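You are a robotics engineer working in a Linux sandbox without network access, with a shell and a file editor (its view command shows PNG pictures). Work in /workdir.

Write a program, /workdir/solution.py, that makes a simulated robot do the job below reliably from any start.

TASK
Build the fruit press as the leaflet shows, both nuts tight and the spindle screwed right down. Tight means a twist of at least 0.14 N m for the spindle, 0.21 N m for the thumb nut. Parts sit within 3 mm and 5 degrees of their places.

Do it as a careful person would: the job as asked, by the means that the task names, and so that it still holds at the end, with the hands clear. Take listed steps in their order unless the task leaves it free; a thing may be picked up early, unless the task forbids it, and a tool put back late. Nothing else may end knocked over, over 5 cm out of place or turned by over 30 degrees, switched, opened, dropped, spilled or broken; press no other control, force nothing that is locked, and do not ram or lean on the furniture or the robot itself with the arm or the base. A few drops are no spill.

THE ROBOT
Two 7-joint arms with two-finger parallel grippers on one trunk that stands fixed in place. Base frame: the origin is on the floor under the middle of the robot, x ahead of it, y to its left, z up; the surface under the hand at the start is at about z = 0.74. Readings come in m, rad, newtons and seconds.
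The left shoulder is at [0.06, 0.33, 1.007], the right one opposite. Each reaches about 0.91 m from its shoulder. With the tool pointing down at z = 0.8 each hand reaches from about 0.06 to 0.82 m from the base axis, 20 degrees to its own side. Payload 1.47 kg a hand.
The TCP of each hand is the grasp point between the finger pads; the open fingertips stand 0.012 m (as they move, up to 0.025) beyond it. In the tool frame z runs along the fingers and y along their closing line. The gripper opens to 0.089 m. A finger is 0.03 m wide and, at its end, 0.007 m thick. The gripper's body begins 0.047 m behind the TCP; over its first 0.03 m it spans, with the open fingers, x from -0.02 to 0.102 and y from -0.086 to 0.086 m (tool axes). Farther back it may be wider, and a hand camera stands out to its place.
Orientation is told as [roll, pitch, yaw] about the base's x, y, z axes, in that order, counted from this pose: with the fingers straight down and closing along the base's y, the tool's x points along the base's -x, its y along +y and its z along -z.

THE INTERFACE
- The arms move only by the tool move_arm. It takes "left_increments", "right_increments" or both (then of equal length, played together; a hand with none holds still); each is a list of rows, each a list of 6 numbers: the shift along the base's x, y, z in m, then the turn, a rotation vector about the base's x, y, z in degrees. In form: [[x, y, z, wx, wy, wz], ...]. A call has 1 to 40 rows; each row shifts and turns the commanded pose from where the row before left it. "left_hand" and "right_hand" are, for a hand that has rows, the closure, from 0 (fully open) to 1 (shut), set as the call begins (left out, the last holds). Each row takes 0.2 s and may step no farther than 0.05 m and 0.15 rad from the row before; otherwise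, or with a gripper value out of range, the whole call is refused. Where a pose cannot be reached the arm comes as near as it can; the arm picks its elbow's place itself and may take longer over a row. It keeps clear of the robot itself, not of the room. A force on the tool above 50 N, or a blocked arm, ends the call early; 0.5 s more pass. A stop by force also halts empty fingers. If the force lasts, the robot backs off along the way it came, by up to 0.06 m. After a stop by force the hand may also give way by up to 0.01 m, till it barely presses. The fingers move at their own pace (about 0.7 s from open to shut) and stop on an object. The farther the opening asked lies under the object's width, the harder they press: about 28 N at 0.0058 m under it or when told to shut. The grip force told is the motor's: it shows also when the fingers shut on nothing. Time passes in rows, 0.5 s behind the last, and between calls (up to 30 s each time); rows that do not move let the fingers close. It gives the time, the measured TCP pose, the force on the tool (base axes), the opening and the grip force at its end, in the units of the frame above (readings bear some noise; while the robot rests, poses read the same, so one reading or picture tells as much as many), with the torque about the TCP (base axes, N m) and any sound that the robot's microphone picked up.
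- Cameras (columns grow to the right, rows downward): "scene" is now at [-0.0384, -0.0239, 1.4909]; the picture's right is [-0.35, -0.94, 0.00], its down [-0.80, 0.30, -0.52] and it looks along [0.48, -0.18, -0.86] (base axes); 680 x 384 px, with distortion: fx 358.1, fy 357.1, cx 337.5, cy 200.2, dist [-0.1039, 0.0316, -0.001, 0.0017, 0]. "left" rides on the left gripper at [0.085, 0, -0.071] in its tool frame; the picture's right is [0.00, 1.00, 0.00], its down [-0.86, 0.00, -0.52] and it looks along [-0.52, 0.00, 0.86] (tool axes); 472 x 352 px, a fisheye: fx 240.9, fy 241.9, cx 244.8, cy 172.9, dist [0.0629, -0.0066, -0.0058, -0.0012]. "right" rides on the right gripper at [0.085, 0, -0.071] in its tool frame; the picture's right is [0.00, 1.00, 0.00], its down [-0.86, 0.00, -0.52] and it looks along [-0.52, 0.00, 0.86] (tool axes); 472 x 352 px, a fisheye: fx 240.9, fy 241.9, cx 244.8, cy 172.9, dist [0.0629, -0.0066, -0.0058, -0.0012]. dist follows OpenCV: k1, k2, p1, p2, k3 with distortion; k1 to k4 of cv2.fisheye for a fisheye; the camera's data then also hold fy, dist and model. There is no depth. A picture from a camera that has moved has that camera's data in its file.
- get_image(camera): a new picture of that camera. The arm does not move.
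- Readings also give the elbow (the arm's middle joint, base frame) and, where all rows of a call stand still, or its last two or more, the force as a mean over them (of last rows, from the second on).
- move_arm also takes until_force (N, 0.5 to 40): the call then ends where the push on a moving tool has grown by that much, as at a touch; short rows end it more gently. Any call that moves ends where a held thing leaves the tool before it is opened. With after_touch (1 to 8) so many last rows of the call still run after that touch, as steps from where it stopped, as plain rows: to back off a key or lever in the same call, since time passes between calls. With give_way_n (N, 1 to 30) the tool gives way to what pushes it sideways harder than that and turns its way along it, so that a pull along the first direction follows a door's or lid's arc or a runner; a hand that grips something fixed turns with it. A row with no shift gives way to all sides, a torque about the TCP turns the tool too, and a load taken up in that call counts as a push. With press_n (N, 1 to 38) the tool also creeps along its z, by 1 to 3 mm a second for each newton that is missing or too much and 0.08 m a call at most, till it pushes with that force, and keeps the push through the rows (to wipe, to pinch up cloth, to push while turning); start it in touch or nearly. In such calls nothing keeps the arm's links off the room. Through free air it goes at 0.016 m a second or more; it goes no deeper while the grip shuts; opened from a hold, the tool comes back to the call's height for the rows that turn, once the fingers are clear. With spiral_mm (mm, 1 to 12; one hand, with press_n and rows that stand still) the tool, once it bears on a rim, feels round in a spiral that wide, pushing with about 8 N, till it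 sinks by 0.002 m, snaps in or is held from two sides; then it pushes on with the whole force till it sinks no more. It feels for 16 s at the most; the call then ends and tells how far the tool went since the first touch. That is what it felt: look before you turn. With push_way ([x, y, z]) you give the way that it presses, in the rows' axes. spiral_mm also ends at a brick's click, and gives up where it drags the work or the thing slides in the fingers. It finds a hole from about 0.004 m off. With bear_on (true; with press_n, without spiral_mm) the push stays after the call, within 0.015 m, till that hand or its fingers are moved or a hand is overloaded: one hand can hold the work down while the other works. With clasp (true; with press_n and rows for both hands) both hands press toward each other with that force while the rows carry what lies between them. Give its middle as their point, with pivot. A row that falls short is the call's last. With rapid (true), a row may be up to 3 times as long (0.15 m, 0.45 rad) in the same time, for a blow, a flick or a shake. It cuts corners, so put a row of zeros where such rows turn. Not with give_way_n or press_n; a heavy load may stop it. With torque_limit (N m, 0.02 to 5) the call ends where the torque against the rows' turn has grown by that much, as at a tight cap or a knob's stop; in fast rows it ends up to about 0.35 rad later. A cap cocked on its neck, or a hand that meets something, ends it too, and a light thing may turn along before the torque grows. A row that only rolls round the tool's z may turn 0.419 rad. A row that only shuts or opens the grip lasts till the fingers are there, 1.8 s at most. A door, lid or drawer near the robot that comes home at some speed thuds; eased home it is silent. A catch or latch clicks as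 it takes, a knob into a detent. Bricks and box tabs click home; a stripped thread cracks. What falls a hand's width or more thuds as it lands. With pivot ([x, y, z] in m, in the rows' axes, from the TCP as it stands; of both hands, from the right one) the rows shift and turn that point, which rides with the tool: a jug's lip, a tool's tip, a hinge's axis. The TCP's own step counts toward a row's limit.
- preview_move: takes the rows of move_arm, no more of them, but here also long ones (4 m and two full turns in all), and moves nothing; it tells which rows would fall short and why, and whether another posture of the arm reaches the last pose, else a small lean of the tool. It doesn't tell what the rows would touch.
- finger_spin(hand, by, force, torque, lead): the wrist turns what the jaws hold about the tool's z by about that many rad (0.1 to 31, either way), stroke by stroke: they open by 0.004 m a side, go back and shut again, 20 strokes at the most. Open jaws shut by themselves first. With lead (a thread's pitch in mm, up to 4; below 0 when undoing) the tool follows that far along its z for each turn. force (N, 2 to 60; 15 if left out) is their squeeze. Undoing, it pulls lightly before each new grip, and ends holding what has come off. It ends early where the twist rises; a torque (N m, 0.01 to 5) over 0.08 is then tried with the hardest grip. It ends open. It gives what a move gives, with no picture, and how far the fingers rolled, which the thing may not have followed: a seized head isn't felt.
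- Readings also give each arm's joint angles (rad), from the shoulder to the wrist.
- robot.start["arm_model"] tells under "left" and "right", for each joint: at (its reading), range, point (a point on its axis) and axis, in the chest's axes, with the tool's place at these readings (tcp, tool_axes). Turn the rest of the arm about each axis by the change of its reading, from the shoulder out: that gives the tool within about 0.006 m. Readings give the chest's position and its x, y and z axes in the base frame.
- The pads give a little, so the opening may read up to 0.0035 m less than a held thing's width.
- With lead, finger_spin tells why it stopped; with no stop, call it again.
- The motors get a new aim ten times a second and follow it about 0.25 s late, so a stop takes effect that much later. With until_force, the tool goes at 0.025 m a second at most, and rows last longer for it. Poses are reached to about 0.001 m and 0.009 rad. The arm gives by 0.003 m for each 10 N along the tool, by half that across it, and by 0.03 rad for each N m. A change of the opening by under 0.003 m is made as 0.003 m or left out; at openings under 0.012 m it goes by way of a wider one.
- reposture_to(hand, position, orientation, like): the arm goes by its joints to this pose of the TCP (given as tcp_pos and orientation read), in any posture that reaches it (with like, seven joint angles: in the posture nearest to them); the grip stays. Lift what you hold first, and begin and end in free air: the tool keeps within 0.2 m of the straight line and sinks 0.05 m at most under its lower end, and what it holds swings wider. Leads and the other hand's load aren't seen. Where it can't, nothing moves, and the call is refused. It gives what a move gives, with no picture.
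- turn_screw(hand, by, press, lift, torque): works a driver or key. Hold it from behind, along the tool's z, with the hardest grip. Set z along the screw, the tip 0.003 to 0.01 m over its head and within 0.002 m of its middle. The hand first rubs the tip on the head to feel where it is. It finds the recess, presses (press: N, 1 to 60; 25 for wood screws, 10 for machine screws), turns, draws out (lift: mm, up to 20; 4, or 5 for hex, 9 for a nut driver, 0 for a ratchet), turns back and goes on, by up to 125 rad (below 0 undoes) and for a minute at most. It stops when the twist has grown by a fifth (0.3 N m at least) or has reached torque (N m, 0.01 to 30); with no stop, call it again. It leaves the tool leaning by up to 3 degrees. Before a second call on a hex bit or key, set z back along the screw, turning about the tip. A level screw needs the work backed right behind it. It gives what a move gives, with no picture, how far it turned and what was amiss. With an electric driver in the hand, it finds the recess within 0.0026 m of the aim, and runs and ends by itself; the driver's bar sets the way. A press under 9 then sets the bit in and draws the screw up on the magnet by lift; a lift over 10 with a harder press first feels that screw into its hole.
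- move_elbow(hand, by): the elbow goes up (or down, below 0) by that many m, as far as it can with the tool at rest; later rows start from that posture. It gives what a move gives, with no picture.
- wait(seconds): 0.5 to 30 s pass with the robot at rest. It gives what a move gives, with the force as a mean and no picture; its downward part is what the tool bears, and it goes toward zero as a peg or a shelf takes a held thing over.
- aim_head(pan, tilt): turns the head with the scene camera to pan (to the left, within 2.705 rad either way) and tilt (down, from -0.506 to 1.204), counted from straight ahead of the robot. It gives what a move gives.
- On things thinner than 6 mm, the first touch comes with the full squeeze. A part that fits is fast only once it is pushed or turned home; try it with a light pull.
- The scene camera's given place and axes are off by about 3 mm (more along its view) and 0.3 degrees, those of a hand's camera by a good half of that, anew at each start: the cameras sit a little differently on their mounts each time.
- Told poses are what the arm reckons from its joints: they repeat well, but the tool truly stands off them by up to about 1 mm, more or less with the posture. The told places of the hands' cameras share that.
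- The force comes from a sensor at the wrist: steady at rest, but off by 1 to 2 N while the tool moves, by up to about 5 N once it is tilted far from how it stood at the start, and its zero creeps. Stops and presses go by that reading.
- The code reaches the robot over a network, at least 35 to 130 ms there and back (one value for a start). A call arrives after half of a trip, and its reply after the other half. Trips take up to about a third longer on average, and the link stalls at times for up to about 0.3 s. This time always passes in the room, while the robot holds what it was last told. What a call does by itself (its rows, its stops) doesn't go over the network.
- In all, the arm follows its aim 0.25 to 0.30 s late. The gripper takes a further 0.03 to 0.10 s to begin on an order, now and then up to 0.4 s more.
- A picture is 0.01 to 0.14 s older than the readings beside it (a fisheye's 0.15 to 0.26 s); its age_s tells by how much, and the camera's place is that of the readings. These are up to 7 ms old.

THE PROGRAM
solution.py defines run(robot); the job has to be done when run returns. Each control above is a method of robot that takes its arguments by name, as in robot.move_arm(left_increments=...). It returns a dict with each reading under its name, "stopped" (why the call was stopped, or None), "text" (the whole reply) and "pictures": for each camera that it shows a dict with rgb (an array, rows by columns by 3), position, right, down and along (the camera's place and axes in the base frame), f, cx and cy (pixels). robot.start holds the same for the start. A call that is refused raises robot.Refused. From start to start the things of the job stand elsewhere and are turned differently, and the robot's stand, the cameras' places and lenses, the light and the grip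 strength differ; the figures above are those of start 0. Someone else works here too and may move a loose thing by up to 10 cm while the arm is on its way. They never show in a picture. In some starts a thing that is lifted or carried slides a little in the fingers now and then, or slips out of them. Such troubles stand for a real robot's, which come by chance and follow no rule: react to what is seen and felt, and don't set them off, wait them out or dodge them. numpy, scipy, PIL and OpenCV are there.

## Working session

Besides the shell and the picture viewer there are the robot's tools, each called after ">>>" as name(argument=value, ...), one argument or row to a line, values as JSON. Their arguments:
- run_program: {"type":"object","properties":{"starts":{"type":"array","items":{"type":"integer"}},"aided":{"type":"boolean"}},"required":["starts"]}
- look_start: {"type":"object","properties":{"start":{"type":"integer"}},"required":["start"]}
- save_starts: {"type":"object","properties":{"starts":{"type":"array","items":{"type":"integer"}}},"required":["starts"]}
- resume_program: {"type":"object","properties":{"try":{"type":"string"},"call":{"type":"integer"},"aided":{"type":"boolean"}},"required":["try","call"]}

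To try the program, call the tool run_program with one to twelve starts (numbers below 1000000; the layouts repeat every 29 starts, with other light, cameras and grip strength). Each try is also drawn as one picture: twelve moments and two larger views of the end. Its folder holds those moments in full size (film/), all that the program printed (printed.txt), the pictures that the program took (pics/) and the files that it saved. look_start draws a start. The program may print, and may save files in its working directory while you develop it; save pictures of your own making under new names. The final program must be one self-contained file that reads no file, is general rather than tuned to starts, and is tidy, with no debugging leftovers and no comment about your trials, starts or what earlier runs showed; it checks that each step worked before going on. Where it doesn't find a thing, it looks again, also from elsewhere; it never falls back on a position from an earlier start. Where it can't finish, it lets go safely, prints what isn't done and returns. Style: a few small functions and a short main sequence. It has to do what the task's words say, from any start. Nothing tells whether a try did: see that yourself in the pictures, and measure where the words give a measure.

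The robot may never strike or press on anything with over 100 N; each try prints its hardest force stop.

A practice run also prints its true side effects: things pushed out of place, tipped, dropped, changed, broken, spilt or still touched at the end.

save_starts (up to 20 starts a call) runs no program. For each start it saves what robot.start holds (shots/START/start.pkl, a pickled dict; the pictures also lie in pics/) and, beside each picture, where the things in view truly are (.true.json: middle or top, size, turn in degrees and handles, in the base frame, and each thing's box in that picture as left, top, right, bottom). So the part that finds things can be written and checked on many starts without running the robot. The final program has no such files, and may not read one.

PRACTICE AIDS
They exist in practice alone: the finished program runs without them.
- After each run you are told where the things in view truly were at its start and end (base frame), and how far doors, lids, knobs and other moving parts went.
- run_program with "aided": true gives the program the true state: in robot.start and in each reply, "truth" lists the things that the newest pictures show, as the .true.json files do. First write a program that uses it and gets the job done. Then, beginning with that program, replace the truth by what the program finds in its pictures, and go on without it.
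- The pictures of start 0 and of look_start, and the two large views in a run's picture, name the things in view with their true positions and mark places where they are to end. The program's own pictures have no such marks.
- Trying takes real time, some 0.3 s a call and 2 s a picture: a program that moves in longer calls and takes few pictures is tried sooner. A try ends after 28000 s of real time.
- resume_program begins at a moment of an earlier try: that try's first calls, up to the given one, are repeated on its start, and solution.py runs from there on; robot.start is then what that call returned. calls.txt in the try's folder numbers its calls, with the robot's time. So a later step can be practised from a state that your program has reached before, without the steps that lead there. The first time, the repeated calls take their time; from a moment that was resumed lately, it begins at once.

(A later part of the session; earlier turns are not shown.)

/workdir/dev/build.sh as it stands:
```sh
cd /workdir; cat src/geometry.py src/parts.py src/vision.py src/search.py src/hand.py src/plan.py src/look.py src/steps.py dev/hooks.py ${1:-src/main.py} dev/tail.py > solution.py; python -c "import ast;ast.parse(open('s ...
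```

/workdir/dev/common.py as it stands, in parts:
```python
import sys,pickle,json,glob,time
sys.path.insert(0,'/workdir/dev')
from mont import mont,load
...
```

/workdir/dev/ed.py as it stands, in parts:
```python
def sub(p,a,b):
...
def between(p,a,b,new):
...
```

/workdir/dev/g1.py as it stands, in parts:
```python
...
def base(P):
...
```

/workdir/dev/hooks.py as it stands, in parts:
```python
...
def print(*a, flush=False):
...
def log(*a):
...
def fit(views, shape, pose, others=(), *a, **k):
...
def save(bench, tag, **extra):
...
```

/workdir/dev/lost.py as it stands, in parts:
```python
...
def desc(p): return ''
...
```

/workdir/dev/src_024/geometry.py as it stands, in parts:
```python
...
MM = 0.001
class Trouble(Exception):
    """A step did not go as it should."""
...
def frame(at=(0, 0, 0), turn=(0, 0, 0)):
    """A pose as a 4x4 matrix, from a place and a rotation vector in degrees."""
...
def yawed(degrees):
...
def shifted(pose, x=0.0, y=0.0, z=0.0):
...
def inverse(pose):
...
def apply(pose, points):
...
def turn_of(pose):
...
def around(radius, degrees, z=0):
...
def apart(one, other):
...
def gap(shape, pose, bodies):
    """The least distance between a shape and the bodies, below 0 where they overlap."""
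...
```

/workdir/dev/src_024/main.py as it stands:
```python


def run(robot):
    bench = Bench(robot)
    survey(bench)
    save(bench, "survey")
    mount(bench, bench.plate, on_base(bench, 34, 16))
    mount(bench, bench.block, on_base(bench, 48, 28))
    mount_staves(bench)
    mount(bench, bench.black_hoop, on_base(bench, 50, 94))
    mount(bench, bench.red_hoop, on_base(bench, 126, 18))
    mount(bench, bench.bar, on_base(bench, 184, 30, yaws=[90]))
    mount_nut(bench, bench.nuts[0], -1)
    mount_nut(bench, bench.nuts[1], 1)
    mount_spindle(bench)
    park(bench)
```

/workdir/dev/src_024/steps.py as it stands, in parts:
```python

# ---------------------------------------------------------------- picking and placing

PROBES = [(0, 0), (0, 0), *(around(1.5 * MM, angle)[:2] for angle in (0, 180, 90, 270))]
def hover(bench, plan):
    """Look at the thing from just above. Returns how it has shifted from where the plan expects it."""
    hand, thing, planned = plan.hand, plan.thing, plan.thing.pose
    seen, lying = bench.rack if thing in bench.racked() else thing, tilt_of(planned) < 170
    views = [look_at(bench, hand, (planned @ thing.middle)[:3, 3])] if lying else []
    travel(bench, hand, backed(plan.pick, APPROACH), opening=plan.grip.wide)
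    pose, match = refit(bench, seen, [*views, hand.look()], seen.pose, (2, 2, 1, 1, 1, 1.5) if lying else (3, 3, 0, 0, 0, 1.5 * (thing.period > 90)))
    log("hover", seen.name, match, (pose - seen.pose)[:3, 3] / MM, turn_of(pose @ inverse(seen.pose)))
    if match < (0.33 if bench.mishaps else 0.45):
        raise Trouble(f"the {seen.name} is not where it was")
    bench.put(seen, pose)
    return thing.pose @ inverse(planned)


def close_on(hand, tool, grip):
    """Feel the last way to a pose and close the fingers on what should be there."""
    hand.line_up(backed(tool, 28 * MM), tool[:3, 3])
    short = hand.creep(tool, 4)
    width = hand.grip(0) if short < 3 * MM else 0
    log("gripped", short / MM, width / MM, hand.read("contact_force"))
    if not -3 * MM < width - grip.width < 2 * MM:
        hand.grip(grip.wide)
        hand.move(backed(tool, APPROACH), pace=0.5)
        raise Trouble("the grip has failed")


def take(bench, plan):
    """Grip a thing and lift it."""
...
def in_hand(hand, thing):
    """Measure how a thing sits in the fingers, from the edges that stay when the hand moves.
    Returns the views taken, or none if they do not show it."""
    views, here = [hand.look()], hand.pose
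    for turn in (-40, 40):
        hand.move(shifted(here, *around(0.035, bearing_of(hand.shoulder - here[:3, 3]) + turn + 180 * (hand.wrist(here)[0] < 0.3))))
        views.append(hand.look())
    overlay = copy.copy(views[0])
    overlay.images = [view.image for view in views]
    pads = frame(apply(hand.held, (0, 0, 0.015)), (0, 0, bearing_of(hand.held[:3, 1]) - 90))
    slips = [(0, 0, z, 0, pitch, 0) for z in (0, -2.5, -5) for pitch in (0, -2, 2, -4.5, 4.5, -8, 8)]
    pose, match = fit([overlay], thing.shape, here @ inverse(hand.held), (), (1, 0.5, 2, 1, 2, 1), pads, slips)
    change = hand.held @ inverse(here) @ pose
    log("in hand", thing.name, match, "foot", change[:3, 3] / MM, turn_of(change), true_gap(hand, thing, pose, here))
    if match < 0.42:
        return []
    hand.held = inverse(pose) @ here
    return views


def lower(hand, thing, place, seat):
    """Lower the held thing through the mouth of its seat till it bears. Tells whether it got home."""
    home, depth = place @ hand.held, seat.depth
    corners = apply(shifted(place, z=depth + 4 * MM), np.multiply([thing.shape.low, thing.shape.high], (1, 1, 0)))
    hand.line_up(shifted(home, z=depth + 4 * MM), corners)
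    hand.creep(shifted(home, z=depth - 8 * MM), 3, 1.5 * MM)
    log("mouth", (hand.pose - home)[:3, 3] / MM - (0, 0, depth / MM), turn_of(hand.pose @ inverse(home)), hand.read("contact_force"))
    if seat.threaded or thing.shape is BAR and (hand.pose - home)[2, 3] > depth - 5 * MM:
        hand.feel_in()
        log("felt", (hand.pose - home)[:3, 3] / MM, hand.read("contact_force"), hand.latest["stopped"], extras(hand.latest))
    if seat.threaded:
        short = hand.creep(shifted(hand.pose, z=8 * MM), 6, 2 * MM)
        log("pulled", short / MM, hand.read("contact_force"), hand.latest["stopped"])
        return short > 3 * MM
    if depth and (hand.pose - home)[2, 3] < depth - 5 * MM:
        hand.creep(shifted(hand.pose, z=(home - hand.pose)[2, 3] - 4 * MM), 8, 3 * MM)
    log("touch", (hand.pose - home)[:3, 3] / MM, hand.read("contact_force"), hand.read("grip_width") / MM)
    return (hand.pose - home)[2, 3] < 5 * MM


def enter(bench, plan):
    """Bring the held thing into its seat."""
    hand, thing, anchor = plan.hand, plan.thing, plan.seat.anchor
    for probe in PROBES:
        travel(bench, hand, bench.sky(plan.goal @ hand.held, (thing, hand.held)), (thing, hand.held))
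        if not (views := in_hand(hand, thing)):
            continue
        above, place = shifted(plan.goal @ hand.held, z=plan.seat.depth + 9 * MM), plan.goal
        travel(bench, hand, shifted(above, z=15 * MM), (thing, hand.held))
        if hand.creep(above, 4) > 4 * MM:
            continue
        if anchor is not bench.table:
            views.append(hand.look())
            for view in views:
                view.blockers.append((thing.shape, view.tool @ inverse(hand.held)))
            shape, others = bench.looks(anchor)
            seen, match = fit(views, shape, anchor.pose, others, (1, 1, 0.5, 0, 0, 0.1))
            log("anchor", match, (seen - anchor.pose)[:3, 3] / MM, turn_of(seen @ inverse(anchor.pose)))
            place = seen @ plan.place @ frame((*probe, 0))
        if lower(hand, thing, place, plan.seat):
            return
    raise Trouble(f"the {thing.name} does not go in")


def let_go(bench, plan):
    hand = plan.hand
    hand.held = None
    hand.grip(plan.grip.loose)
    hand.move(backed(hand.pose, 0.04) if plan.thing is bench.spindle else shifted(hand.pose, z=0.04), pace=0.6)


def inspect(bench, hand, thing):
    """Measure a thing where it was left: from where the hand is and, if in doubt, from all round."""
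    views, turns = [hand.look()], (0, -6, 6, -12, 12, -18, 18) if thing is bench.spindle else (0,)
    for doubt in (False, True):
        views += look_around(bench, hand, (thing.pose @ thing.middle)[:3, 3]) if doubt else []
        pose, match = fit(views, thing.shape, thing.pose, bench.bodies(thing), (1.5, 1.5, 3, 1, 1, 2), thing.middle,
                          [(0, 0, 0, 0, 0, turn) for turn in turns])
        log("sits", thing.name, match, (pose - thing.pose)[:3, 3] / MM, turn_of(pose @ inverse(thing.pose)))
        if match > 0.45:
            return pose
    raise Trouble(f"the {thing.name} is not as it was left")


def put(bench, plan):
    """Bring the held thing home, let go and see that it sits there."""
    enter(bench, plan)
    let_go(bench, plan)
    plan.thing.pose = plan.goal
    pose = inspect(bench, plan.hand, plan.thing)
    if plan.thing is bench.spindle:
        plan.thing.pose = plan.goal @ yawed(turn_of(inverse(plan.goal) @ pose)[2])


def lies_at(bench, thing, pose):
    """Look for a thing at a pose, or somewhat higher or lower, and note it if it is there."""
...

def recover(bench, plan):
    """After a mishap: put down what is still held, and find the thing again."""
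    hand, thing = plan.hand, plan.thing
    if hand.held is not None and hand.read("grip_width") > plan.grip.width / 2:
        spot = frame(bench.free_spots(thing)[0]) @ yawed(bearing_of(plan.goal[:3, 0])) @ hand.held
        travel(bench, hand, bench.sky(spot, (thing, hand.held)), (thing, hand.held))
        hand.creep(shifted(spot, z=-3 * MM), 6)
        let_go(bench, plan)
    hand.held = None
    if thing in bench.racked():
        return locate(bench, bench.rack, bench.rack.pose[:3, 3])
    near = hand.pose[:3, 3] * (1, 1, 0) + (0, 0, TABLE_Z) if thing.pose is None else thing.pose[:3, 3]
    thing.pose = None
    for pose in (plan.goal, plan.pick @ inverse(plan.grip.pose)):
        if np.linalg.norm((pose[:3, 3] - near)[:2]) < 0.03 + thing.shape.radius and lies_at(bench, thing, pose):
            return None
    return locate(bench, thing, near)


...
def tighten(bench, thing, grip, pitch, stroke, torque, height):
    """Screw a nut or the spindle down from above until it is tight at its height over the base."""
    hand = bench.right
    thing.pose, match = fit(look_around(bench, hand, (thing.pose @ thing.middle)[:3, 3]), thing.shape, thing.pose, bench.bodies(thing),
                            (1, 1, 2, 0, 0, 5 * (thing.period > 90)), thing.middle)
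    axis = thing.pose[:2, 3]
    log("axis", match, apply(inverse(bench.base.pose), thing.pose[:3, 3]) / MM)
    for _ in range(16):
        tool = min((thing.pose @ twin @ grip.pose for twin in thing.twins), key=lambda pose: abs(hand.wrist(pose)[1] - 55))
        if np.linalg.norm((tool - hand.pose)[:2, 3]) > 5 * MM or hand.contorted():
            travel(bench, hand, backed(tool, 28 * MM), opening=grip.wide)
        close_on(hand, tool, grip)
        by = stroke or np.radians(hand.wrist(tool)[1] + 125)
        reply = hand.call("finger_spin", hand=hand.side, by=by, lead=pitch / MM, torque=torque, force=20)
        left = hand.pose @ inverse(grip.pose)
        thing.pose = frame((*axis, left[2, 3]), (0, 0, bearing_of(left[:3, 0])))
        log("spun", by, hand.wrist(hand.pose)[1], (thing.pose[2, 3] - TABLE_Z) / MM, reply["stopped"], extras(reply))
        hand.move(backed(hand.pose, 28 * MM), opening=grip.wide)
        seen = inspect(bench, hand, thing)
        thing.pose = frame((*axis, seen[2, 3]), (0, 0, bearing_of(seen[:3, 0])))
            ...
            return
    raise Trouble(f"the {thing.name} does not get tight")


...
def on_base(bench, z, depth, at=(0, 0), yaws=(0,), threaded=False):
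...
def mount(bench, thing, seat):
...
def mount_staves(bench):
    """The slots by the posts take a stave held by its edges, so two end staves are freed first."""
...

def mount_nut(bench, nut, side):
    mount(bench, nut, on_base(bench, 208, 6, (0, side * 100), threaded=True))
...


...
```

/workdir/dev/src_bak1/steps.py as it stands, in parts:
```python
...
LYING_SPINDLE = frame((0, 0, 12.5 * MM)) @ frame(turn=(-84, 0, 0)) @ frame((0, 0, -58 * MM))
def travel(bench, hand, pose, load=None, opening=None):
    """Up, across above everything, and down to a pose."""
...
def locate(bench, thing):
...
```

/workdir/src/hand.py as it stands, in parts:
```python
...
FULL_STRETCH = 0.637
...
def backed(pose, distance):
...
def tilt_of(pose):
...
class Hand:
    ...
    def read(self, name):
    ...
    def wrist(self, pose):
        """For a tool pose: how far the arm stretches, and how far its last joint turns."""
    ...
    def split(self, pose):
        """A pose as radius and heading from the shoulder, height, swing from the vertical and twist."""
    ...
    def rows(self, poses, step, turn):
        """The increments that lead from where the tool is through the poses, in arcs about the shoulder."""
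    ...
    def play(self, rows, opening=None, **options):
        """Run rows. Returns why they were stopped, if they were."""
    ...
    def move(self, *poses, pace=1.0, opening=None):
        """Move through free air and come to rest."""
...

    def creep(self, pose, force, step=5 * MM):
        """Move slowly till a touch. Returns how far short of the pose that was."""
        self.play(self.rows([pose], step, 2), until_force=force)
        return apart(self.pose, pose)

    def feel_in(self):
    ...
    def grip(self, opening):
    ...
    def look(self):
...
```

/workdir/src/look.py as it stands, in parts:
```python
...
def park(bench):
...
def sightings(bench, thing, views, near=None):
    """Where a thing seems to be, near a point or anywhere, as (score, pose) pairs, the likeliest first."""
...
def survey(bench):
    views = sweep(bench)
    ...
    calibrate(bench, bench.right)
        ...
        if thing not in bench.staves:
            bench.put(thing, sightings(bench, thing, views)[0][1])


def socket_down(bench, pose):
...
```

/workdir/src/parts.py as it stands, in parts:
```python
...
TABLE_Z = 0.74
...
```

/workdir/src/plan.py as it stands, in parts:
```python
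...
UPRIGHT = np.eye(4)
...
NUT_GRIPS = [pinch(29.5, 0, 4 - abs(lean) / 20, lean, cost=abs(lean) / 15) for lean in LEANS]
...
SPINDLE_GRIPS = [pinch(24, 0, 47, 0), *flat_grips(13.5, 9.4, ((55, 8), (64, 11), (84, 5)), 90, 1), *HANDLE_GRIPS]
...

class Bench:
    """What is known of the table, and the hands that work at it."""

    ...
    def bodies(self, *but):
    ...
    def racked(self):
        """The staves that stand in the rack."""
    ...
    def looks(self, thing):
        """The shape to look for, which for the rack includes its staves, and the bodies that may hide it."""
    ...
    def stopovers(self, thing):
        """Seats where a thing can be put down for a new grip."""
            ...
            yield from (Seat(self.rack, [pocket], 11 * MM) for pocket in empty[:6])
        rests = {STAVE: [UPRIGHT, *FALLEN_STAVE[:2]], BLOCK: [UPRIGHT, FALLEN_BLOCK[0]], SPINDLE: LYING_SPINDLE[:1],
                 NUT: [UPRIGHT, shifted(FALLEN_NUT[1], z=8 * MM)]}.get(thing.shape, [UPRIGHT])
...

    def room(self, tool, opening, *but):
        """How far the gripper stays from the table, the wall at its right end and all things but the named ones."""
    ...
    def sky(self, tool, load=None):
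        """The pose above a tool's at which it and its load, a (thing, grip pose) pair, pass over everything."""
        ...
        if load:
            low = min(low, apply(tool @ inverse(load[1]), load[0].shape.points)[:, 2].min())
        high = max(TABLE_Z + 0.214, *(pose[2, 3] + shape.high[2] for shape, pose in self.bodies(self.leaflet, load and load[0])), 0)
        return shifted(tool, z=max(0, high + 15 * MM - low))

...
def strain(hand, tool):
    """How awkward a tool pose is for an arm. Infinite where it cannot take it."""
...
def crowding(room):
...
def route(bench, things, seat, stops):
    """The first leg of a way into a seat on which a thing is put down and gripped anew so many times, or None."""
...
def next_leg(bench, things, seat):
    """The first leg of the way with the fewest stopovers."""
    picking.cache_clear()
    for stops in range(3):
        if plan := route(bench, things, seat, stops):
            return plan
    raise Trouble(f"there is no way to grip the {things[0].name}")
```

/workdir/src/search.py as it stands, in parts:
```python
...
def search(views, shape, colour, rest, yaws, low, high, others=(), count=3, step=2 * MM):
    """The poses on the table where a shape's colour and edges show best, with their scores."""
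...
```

```bash
cd /workdir; cat dev/ed.py; grep -h " sits " runs/02[34]*/log.txt | python -c "
import sys,re,collections,numpy as np
D=collections.defaultdict(list)
for l in sys.stdin:
    m=re.search(r'sits ([a-z ]+) (\S+) \[([^\]]*)\] \[([^\]]*)\]',l)
    a=np.array(m[3].split(),float); b=np.array(m[4].split(),float)
    if float(m[2])>0.45: D[m[1]].append([float(m[2]),np.hypot(*a[:2]),a[2],np.hypot(*b[:2]),b[2]])
np.set_printoptions(precision=1,suppress=True)
for k,v in D.items():
    v=np.array(v); print(k,len(v),'match min %.2f'%v[:,0].min(),'xy',np.sort(v[:,1])[-3:],'z',v[:,2].min(),np.sort(v[:,2])[-3:],'tilt',np.sort(v[:,3])[-3:],'yaw',np.sort(abs(v[:,4]))[-3:])
"; grep -n "force on the tool passed" runs/024_start18/trace.txt | cut -c1-260
```

```text
def sub(p,a,b):
    p='/workdir/src/'+p if '/' not in p else p
    s=open(p).read(); assert s.count(a)==1,(p,a,s.count(a)); open(p,'w').write(s.replace(a,b))
def between(p,a,b,new):
    p='/workdir/src/'+p if '/' not in p else p
    s=open(p).read(); i=s.index(a); j=s.index(b,i) if b else len(s); open(p,'w').write(s[:i]+new+s[j:])
plate 16 match min 0.67 xy [0.8 1.  1.1] z -2.25 [-0.3  1.5  2.1] tilt [1.1 1.2 2.6] yaw [0.3 0.3 0.4]
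block 14 match min 0.68 xy [1.6 1.7 1.8] z -2.24 [-0.1  0.1  0.7] tilt [0.3 0.4 0.4] yaw [0.1 0.1 0.2]
stave 132 match min 0.47 xy [2.5 2.7 2.9] z -2.35 [2.7 2.8 5.8] tilt [1.6 1.6 1.6] yaw [1.4 1.6 1.6]
black hoop 8 match min 0.69 xy [1.5 1.5 1.8] z -1.05 [-0.5 -0.3  1.5] tilt [1.1 1.2 1.5] yaw [0.5 0.6 1. ]
red hoop 8 match min 0.66 xy [1.8 1.9 2. ] z -1.31 [-0.4 -0.3 -0.1] tilt [0.3 0.3 0.6] yaw [0.6 0.8 2.1]
crossbar 8 match min 0.81 xy [0.7 0.9 1. ] z -0.6 [-0.1 -0.1  0. ] tilt [0.2 0.3 0.3] yaw [0.1 0.2 0.2]
thumb nut 51 match min 0.54 xy [1.9 1.9 1.9] z -1.73 [2.3 2.3 2.8] tilt [1.4 1.6 1.7] yaw [0.1 0.1 0.1]
spindle 60 match min 0.58 xy [1.7 1.8 2.2] z -1.99 [1.6 1.6 2. ] tilt [1.3 1.8 3.7] yaw [ 9.8 13.9 16.4]
256:256 421.5 move_arm {'left_increments': 1, 'left_hand': 0.8085585585585585} -> [0.5442, -0.1244, 0.8965] O[-0.017, -0.003, 2.627] F[-0.1, 0.3, 0.1] M[-0.05, -0.01, -0.02] w0.0169 q[0.935, 0.784, -0.295, 1.134, 0.201, 1.258, 0.145] stopped in row 1 (left han
368:368 614.4 move_arm {'right_increments': 8, 'rapid': True, 'right_hand': 0.0} -> [0.5559, -0.8926, 1.0057] O[0.105, 0.363, 2.4] F[1.8, 2.6, 0.8] M[-0.12, 0.07, -0.05] w0.0889 q[-0.799, 0.759, -0.054, 0.965, -0.042, 1.049, -0.058] stopped in row 4 (right han
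```

```bash
cd /workdir; sed -n 251,258p runs/024_start18/trace.txt | cut -c1-400; grep -h " sits stave" runs/02[34]*/log.txt | awk '{print}' | grep -E " [45]\.[0-9]+ ?\]" | head; grep -n -B6 -A3 "^ 25[0-9] " runs/024_start18/log.txt | cut -c1-160 | head -20
```

```text
251 414.9 move_arm {'left_increments': 4, 'until_force': 4} -> [0.5453, -0.1238, 0.924] O[-0.018, 0.0, 2.625] F[-0.1, 0.1, -0.1] M[-0.02, -0.02, -0.02] w0.012 q[0.932, 0.771, -0.304, 1.079, 0.199, 1.325, 0.145]  [("left joints allow a turn about the tool's z of", [3.491, -3.142])]
252 414.9 get_image {'camera': 'left'} -> None ONone FNone MNone wNone qNone  [('taken', '')]
253 416.6 move_arm {'left_increments': 2, 'rapid': False} -> [0.5444, -0.1242, 0.9186] O[-0.019, -0.003, 2.626] F[0.0, 0.2, -0.6] M[-0.03, -0.01, -0.02] w0.012 q[0.934, 0.777, -0.302, 1.084, 0.199, 1.318, 0.147]  [("left joints allow a turn about the tool's z of", [3.491, -3.142])]
254 418.8 move_arm {'left_increments': 8, 'until_force': 3} -> [0.5443, -0.1243, 0.9073] O[-0.019, -0.003, 2.626] F[-0.2, 0.2, -0.2] M[0.01, -0.03, -0.02] w0.012 q[0.935, 0.78, -0.298, 1.108, 0.199, 1.288, 0.147]  [("left joints allow a turn about the tool's z of", [3.491, -3.142])]
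255 420.5 move_arm {'left_increments': 5, 'until_force': 8} -> [0.5441, -0.1242, 0.8973] O[-0.019, -0.003, 2.626] F[-0.4, 0.6, 2.5] M[0.01, 0.01, -0.01] w0.012 q[0.937, 0.784, -0.297, 1.131, 0.199, 1.262, 0.145]  [("left joints allow a turn about the tool's z of", [3.491, -3.142])]
256 421.5 move_arm {'left_increments': 1, 'left_hand': 0.8085585585585585} -> [0.5442, -0.1244, 0.8965] O[-0.017, -0.003, 2.627] F[-0.1, 0.3, 0.1] M[-0.05, -0.01, -0.02] w0.0169 q[0.935, 0.784, -0.295, 1.134, 0.201, 1.258, 0.145] stopped in row 1 (left hand): the force on the tool passed its limit at 50 N (the readings are from after the stop); the commanded pose is now the measured one [("left jo
257 422.7 move_arm {'left_increments': 3, 'rapid': False} -> [0.5439, -0.1236, 0.9364] O[-0.019, -0.003, 2.627] F[-0.3, 0.1, -0.2] M[-0.02, -0.04, -0.02] w0.0169 q[0.923, 0.768, -0.293, 1.045, 0.188, 1.361, 0.154]  [("left joints allow a turn about the tool's z of", [3.491, -3.142]), ('stops so far', '1, the hardest at 50 N')]
258 422.7 get_image {'camera': 'left'} -> None ONone FNone MNone wNone qNone  [('taken', '')]
 214   340s sits stave 0.47 [ 0.81 -1.44  5.85] [ 0.86 -0.48  0.51]
79- 231   386s touch [ 0.08  0.26 -2.27] [-0.4 -0.3  1.2] 22.10
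80- 234   388s sits stave 0.77 [-1.61  0.72 -0.06] [0.63 1.5  0.58]
81- 234   388s PLAN stave base [27.5  47.63 34.  ] l x0 z99 lean0 c1.7 tw-86/13 st0.54
82- 236   393s hover rack 0.66 [ 0.22 -0.05  0.  ] [0.   0.   0.07]
83- 242   401s gripped 0.68 12.00 [-0.3  0.  -0.1]
84- 249   410s in hand stave 0.84 foot [-0.7  -1.86 -1.18] [-1.05 -0.18 -0.7 ] TRUE [-0.7 -0.5  2.1] tilt 1/1.0
85: 252   415s anchor 0.65 [0.05 0.1  0.54] [0.   0.   0.02]
86: 254   419s mouth [-0.18 -0.05 -7.86] [ 0.04 -0.02 -0.04] [-0.2  0.2 -0.2]
87: 255   420s touch [-0.38  0.05 -1.86] [-0.4  0.6  2.5] 12.00
88: 258   423s sits stave 0.60 [-1.45 -2.09  0.02] [-1.42  0.82  1.31]
89: 258   423s PLAN stave base [ 47.63 -27.5   34.  ] r x-4 z99 lean0 c1.7 tw42/45 st0.60
90- 264   437s hover rack 0.70 [ 0.67 -0.64  0.  ] [0.   0.   0.44]
91- 267   442s gripped 0.67 12.00 [ 0.  -0.2 -0.1]
92- 274   450s in hand stave 0.69 foot [ 1.37 -2.68 -0.48] [-0.64 -0.86 -0.2 ] TRUE [ 0.66  1.54 -4.02] tilt 0/1.1
```

```bash
cd /workdir; cat > /tmp/e1.py <<'EOF'
import sys; sys.path.insert(0,'/workdir/dev')
from ed import *
# hand: creep through several poses
sub('hand.py','''    def creep(self, pose, force, step=5 * MM):
        """Move slowly till a touch. Returns how far short of the pose that was."""
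        self.play(self.rows([pose], step, 2), until_force=force)
        return apart(self.pose, pose)
''','''    def creep(self, *poses, force, step=5 * MM):
        """Move slowly till a touch. Returns how far short of the last pose that was."""
        self.play(self.rows(poses, step, 2), until_force=force)
        return apart(self.pose, poses[-1])
''')
sub('steps.py','hand.creep(tool, 4)','hand.creep(tool, force=4)')
sub('steps.py','hand.creep(shifted(home, z=depth - 8 * MM), 3, 1.5 * MM)','hand.creep(shifted(home, z=depth - 8 * MM), force=3, step=1.5 * MM)')
sub('steps.py','hand.creep(shifted(hand.pose, z=8 * MM), 6, 2 * MM)','hand.creep(shifted(hand.pose, z=8 * MM), force=6, step=2 * MM)')
sub('steps.py','- 4 * MM), 8, 3 * MM)','- 4 * MM), force=8, step=3 * MM)')
sub('steps.py','hand.creep(above, 4)','hand.creep(above, force=4)')
# plan: overhang, sky
sub('plan.py','''class Bench:
''','''def overhang(tool, thing, held):
    """How far a held thing sticks out level from the line that the fingers close on. It may swing down about that line."""
    across = np.cross(tool[:3, 1], (0, 0, 1))
    lever = across @ (tool @ inverse(held) @ thing.middle - tool)[:3, 3]
    return across * np.clip(3 * lever, -0.15, 0.15) * (abs(lever) > 0.02 and tilt_of(tool @ inverse(held)) > 150)


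class Bench:
''')
sub('plan.py','''            low = min(low, apply(tool @ inverse(load[1]), load[0].shape.points)[:, 2].min())
''','''            low = min(low, apply(tool @ inverse(load[1]), load[0].shape.points)[:, 2].min()) - np.linalg.norm(overhang(tool, *load))
''')
sub('plan.py','SPINDLE: LYING_SPINDLE[:1],','SPINDLE: [LYING_SPINDLE[0], UPRIGHT],')
sub('plan.py','''    for stops in range(3):
        if plan := route(bench, things, seat, stops):
            return plan
    raise Trouble(f"there is no way to grip the {things[0].name}")''','''    for stops in range(3):
        if things and (plan := route(bench, things, seat, stops)):
            return plan
    raise Trouble("there is no way to grip it")''')
# in hand: wide hypotheses
sub('steps.py','''    slips = [(0, 0, z, 0, pitch, 0) for z in (0, -2.5, -5) for pitch in (0, -2, 2, -4.5, 4.5, -8, 8)]
    pose, match = fit([overlay], thing.shape, here @ inverse(hand.held), (), (1, 0.5, 2, 1, 2, 1), pads, slips)
''','''    pose, match = None, 0
    for pitches in ((0, 2, 4.5, 8), range(11, 30, 3)):
        slips = [(0, 0, z, 0, side * pitch, 0) for z in (0, -2.5, -5) for pitch in pitches for side in {1, -1 if pitch else 1}]
        found = fit([overlay], thing.shape, here @ inverse(hand.held), (), (1, 0.5, 2, 1, 2, 1), pads, slips) if match < 0.6 else (None, 0)
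        pose, match = found if pose is None or found[1] > match + 0.1 else (pose, match)
''')
between('steps.py','def enter(bench, plan):','def inspect(','''def enter(bench, plan):
    """Bring the held thing into its seat."""
    hand, thing, anchor = plan.hand, plan.thing, plan.seat.anchor
    for probe in PROBES:
        travel(bench, hand, bench.sky(plan.goal @ hand.held, (thing, hand.held)), (thing, hand.held))
        if not (views := in_hand(hand, thing)):
            continue
        home, place = plan.goal @ hand.held, plan.goal
        if bench.room(home, plan.grip.shut, thing) < -3 * MM or hand.wrist(home)[0] > FULL_STRETCH + 5 * MM:
            raise Trouble("it has slid too far in the fingers")
        travel(bench, hand, shifted(home, z=plan.seat.depth + 24 * MM), (thing, hand.held))
        if hand.creep(shifted(home, z=plan.seat.depth + 9 * MM), force=4) > 4 * MM:
            continue
        if anchor is not bench.table:
            views.append(hand.look())
            for view in views:
                view.blockers.append((thing.shape, view.tool @ inverse(hand.held)))
            shape, others = bench.looks(anchor)
            seen, match = fit(views, shape, anchor.pose, others, (1, 1, 0.5, 0, 0, 0.1))
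            log("anchor", match, (seen - anchor.pose)[:3, 3] / MM, turn_of(seen @ inverse(anchor.pose)))
            place = seen @ plan.place @ frame((*probe, 0))
        if lower(hand, thing, place, plan.seat):
            return
    raise Trouble("it does not go in")


def let_go(bench, plan):
    hand = plan.hand
    hand.held = None
    hand.grip(plan.grip.loose)
    hand.move(backed(hand.pose, 0.04) if plan.thing is bench.spindle else shifted(hand.pose, z=0.04), pace=0.6)


def set_down(bench, plan):
    """Put the held thing on a free spot, along an arc that lays it flat again if it has swung down."""
    hand, load = plan.hand, (plan.thing, plan.hand.held)

    def arc(tool):
        out = overhang(tool, *load)
        return [shifted(tool, *out[:2] * (1 - cos), np.linalg.norm(out) * sin - 3 * MM) for cos, sin, _ in (around(1, a) for a in (90, 60, 30, 0))]

    def cost(tool):
        rooms = [gap(plan.thing.shape, pose @ inverse(hand.held), bench.bodies()) for pose in arc(tool)]
        return strain(hand, tool) + crowding(min(bench.room(tool, plan.grip.loose), *rooms))

    spots = [stop.places[0] @ yawed(yaw) for stop in bench.stopovers(plan.thing) if stop.anchor is bench.table for yaw in (0, 180)]
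    path = arc(min((spot @ hand.held for spot in spots), key=cost))
    travel(bench, hand, bench.sky(path[-1], load) @ inverse(path[-1]) @ path[-1], load)
    hand.creep(*path, force=6)
    let_go(bench, plan)


''')
EOF
python /tmp/e1.py
```

```text
(no output)
```

```bash
cd /workdir; cat > /tmp/e2.py <<'EOF'
import sys; sys.path.insert(0,'/workdir/dev')
from ed import *
between('steps.py','def set_down(bench, plan):','def inspect(','''def set_down(bench, plan):
    """Put the held thing on a free spot, along an arc that lays it flat again if it has swung down."""
    hand, thing = plan.hand, plan.thing

    def arc(tool):
        out = overhang(tool, thing, hand.held)
        return [shifted(tool, *out[:2] * (1 - cos), np.linalg.norm(out) * sin - 3 * MM) for cos, sin, _ in (around(1, a) for a in (90, 60, 30, 0))]

    def cost(tool):
        rooms = [gap(thing.shape, pose @ inverse(hand.held), bench.bodies()) for pose in arc(tool)]
        return strain(hand, tool) + crowding(min(bench.room(tool, plan.grip.loose), *rooms))

    tools = [stop.places[0] @ twin @ hand.held for stop in bench.stopovers(thing) if stop.anchor is bench.table for twin in thing.twins]
    path = arc(min(sorted(tools, key=functools.partial(strain, hand))[:60], key=cost))
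    travel(bench, hand, bench.sky(path[0], (thing, hand.held)), (thing, hand.held))
    hand.creep(*path, force=6)
    let_go(bench, plan)


''')
sub('steps.py','''    log("touch", (hand.pose - home)[:3, 3] / MM, hand.read("contact_force"), hand.read("grip_width") / MM)
''','''        hand.move(shifted(hand.pose, z=1.5 * MM))
    log("touch", (hand.pose - home)[:3, 3] / MM, hand.read("contact_force"), hand.read("grip_width") / MM)
''')
sub('steps.py','return (hand.pose - home)[2, 3] < 5 * MM','return (hand.pose - home)[2, 3] < 6 * MM')
sub('steps.py','''    pose = inspect(bench, plan.hand, plan.thing)
    if plan.thing is bench.spindle:
''','''    pose = inspect(bench, plan.hand, plan.thing)
    if apart(pose @ plan.thing.middle, plan.goal @ plan.thing.middle) > 7 * MM:
        raise Trouble("it is not home")
    if plan.thing is bench.spindle:
''')
sub('steps.py','raise Trouble(f"the {thing.name} is not as it was left")','raise Trouble("it is not as it was left")')
sub('steps.py','raise Trouble(f"the {seen.name} is not where it was")','raise Trouble("it is not where it was")')
between('steps.py','def recover(bench, plan):','# ------------------------------------------','''def find_again(bench, thing, near, expected=None):
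    """Forget where a thing was and look for it: at a pose where it is expected, near a point, or anywhere."""
    if thing in bench.racked():
        locate(bench, bench.rack, bench.rack.pose[:3, 3])
    near = (near if thing.pose is None else thing.pose[:3, 3]) * (1, 1, 0) + (0, 0, TABLE_Z)
    thing.pose = None
    if expected is None or np.linalg.norm((expected[:3, 3] - near)[:2]) > 0.03 + thing.shape.radius or not lies_at(bench, thing, expected):
        locate(bench, thing, near)


def recover(bench, plan):
    """After a mishap: put down what is still held, and find the thing again."""
    hand = plan.hand
    if hand.held is not None and hand.read("grip_width") > plan.grip.width / 2:
        set_down(bench, plan)
    hand.held = None
    find_again(bench, plan.thing, hand.pose[:3, 3], plan.goal)


def install(bench, things, seat):
    """Bring one of the things into a seat. Returns which."""
    for _ in range(12):
        plan = None
        try:
            plan = next_leg(bench, [thing for thing in things if thing.pose is not None], seat)
            log("PLAN", plan.thing.name, plan.seat.anchor.name, plan.place[:3, 3] / MM, desc(plan))
            take(bench, plan)
            put(bench, plan)
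            if plan.seat is seat:
                bench.mishaps = []
                return plan.thing
        except Trouble as trouble:
            print(f"{things[0].name}: {trouble}")
            if bench.mishaps.count(None) > 1 and not plan:
                raise
            bench.mishaps += [plan.hand, plan.grip] if plan else [None]
            with contextlib.suppress(Trouble):
                recover(bench, plan) if plan else find_again(bench, things[0], bench.base.pose[:3, 3])
    raise Trouble("it could not be put in its place")


''')
EOF
python /tmp/e2.py; sed -n '/^def tighten/,$p' src/steps.py | head -5
```

```text
def tighten(bench, thing, grip, pitch, stroke, torque, height):
    """Screw a nut or the spindle down from above until it is tight at its height over the base."""
    hand = bench.right
    thing.pose, match = fit(look_around(bench, hand, (thing.pose @ thing.middle)[:3, 3]), thing.shape, thing.pose, bench.bodies(thing),
                            (1, 1, 2, 0, 0, 5 * (thing.period > 90)), thing.middle)
```

```bash
cd /workdir; cat > /tmp/e3.py <<'EOF'
import sys; sys.path.insert(0,'/workdir/dev')
from ed import *
sub('steps.py','''    if hand.held is not None and hand.read("grip_width") > plan.grip.width / 2:
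        set_down(bench, plan)
    hand.held = None
''','''    for _ in range(3):
        if hand.held is not None and hand.read("grip_width") > plan.grip.width / 2:
            with contextlib.suppress(Trouble):
                set_down(bench, plan)
    hand.held = None
''')
sub('steps.py','raise Trouble(f"the {thing.name} does not get tight")','raise Trouble("it does not get tight")')
between('steps.py','def mount_nut(',None,'''def screw_on(bench, thing, seat, grip, **thread):
    """Start a nut or the spindle on its thread and tighten it. If it comes off, it is started anew."""
    for attempt in range(3):
        if not (attempt and lies_at(bench, thing, thing.pose)):
            mount(bench, thing, seat)
        try:
            return tighten(bench, thing, grip, **thread)
        except Trouble as trouble:
            print(f"{thing.name}: {trouble}")
            bench.right.grip(grip.wide)
    raise Trouble("it could not be tightened")


def mount_nut(bench, nut, side):
    seat = on_base(bench, 208, 6, (0, side * 100), threaded=True)
    screw_on(bench, nut, seat, NUT_GRIPS[3], pitch=1.5 * MM, stroke=30, torque=0.3, height=199 * MM)


def mount_spindle(bench):
    seat = on_base(bench, 198, 2, yaws=range(0, 180, 20), threaded=True)
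    screw_on(bench, bench.spindle, seat, SPINDLE_GRIPS[0], pitch=4 * MM, stroke=None, torque=0.21, height=181 * MM)
''')
open('/workdir/src/main.py','w').write('''

def run(robot):
    bench = Bench(robot)
    steps = {
        "finding the parts": lambda: survey(bench),
        "plate": lambda: mount(bench, bench.plate, on_base(bench, 34, 16)),
        "block": lambda: mount(bench, bench.block, on_base(bench, 48, 28)),
        "staves": lambda: mount_staves(bench),
        "black hoop": lambda: mount(bench, bench.black_hoop, on_base(bench, 50, 94)),
        "red hoop": lambda: mount(bench, bench.red_hoop, on_base(bench, 126, 18)),
        "crossbar": lambda: mount(bench, bench.bar, on_base(bench, 184, 30, yaws=[90])),
        "first thumb nut": lambda: mount_nut(bench, bench.nuts[0], -1),
        "second thumb nut": lambda: mount_nut(bench, bench.nuts[1], 1),
        "spindle": lambda: mount_spindle(bench),
    }
    for number, (name, step) in enumerate(steps.items()):
        try:
            step()
        except Trouble as trouble:
            print(f"Stopped at the step '{name}': {trouble}. Not done: {', '.join(list(steps)[number:])}.")
            break
    park(bench)
''')
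sub('look.py','''            bench.put(thing, sightings(bench, thing, views)[0][1])
''','''            bench.put(thing, sightings(bench, thing, views)[0][1])
    save(bench, "survey")
''')
EOF
python /tmp/e3.py; sh dev/build.sh; python -c "import solution"; cat dev/sm.py; export OMP_NUM_THREADS=1; cd /tmp; (timeout 550 python /workdir/dev/off.py none 024_start14 024_start17 025_start22 024_start15 > /tmp/p1 2>&1 &) ; timeout 550 python /workdir/dev/off.py none 025_start3 025_start21 025_start23 025_start24 025_start25 025_start26 025_start27 025_start28 025_start7 > /tmp/p2 2>&1; cut -c1-250 /tmp/p1 /tmp/p2
```

```text
"""compact summary of runs: one line per PLAN; full detail only where something is odd"""
import sys,re,glob
def nums(s): return [float(x) for x in re.findall(r'-?\d+\.?\d*',s)]
for pat in sys.argv[1:]:
  for d in sorted(glob.glob('/workdir/runs/'+pat)):
    try: L=[re.sub(r' +',' ',l.rstrip()).replace('[ ','[').replace(' ]',']') for l in open(d+'/log.txt')]
    except FileNotFoundError: print(d,'no log'); continue
    groups=[[]]
    for l in L:
        if ' PLAN ' in l: groups.append([])
        groups[-1].append(l)
    print('==',d.split('/')[-1],len(groups)-1,'plans; last:',L[-1][:100])
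    ok=[]
    for g in groups[1:]:
        odd=sum(' in hand ' in l for l in g)!=1 or any(not re.match(r' ?\d+ \d+s ',l) for l in g) or any('felt again' in l for l in g)
        for l in g:
            m=re.search(r's (hover|in hand|sits) [a-z ]+ (\d\.\d\d)',l)
            if m and float(m[2])<0.45: odd=True
        if odd:
            if ok: print('  ok:',' '.join(ok)); ok=[]
            out=[l for l in g if not re.search(' (SAVED|mouth|gripped) ',l)]
            if not any(not re.match(r' ?\d+ \d+s ',l) for l in g):
                k=[i for i,l in enumerate(out) if ' axis ' in l]
                if k and not any(re.search(r'sits [a-z ]+ 0\.([0-3]|4[0-4])',l) for l in out[k[0]:]): out=out[:k[0]]
            tb=[i for i,l in enumerate(out) if l.startswith('Traceback')]
            if tb: out=out[:tb[0]]+['TB '+' > '.join(re.findall(r', in (\w+)',' '.join(out[tb[0]:])))]+[l for l in out[tb[0]:] if l][-1:]
            for l in (out if len(out)<16 else out[:10]+["..."]+out[-4:]): print('   ',re.sub(r"\['right_moment[^]]*\]',|stopped in row . \((right|left) hand\):|; the commanded.*| TRUE.*|'the right tool.*",'',l)[:130])
        else:
            m=re.search(r'PLAN ([a-z ]+) (base|table|rack) .*\] (\w)',g[0]); ok.append(m[1].split()[-1][:3]+('L' if m[3]=='l' else '')+('' if m[2]=='base' else '>'+m[2][0]))
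    if ok: print('  ok:',' '.join(ok))
024_start14
   stave 0 l x-1 z92 lean-15 c1.4 tw-75/10 st0.60 w12 ->table [ 0.52 -0.3 ] 9.6s || r x0 z87 lean0 c2.0 tw41/-14 st0.39 w22 1.1s
   stave 60 r x-0 z80 lean-35 c5.6 tw-46/93 st0.61 w22 ->table [ 0.74 -0.25] 9.1s || r x0 z99 lean0 c1.7 tw-7/-49 st0.62 w12 1.3s
   stave 330 l x4 z87 lean0 c0.7 tw112/-58 st0.63 w12 ->rack [0.68 0.04] 5.5s || r x-5 z92 lean-15 c1.6 tw71/52 st0.63 w12 2.6s
   stave 300 r x-3 z80 lean-35 c5.6 tw76/51 st0.61 w12 ->table [ 0.74 -0.25] 7.0s || r x0 z99 lean0 c1.7 tw38/20 st0.62 w12 0.8s
   stave 240 r x-0 z80 lean-35 c5.6 tw-30/93 st0.58 w22 ->table [ 0.74 -0.25] 6.1s || r x0 z99 lean0 c1.7 tw-7/-41 st0.62 w12 1.5s
024_start17
   stave 0 l x0 z87 lean0 c0.7 tw-54/46 st0.62 w12 ->table [ 0.47 -0.09] 8.8s || r x0 z87 lean0 c2.0 tw60/-15 st0.40 w22 1.5s
   stave 60 l x-1 z86 lean-15 c0.9 tw-56/51 st0.60 w12 ->table [ 0.47 -0.09] 11.6s || r x0 z99 lean0 c1.7 tw-30/-49 st0.41 w12 1.1s
   stave 330 l x1 z80 lean-55 c6.5 tw-77/-82 st0.54 w12 ->table [ 0.74 -0.09] 6.5s || r x-7 z98 lean15 c2.5 tw-106/47 st0.63 w12 1.7s
   stave 300 l x-4 z87 lean0 c0.7 tw-48/47 st0.58 w12 ->table [ 0.47 -0.09] 9.7s || r x0 z99 lean0 c1.7 tw-30/19 st0.41 w12 0.6s
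   stave 210 l x-1 z86 lean-15 c0.9 tw-52/-46 st0.64 w12 ->rack [ 0.7 -0. ] 0.6s || l x3 z98 lean-15 c2.5 tw-45/-15 st0.61 w12 0.4s
   stave 240 r x-0 z80 lean-35 c5.6 tw-9/93 st0.57 w22 ->table [ 0.74 -0.24] 3.9s || r x0 z99 lean0 c1.7 tw-7/-42 st0.62 w12 1.2s
025_start22
   stave 300 l x-4 z87 lean0 c0.7 tw-87/-71 st0.60 w12 ->rack [0.61 0.02] 2.4s || r x0 z99 lean0 c1.7 tw48/23 st0.59 w12 1.5s
   stave 240 l x-4 z87 lean0 c0.7 tw-81/-71 st0.61 w12 ->rack [0.61 0.02] 1.9s || r x0 z99 lean0 c1.7 tw48/-38 st0.59 w12 1.6s
   spindle  r x33 z58 lean0 c6.0 tw2/-37 st0.35 w14 ->table [ 0.42 -0.18] 4.9s || r x0 z11 lean-64 c3.0 tw50/-6 st0.35 w14 2.6s
024_start15
025_start3
   stave 300 r x-1 z86 lean-15 c0.9 tw33/40 st0.60 w12 ->rack [0.55 0.05] 4.0s || r x0 z99 lean0 c1.7 tw37/17 st0.55 w12 1.1s
   stave 240 l x4 z87 lean0 c0.7 tw-83/-75 st0.55 w12 ->rack [0.55 0.05] 3.3s || r x0 z99 lean0 c1.7 tw37/-45 st0.55 w12 1.7s
025_start21
025_start23
025_start24
025_start25
025_start26
   spindle  r x33 z58 lean0 c6.0 tw-60/9 st0.25 w14 ->table [ 0.61 -0.43] 3.9s || r x0 z11 lean-64 c3.0 tw85/-81 st0.45 w14 1.3s
025_start27
025_start28
   spindle  r x-33 z58 lean0 c6.0 tw38/5 st0.23 w14 ->table [ 0.27 -0.38] 2.6s || r x-0 z8 lean-55 c2.5 tw58/74 st0.14 w14 1.3s
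025_start7
```

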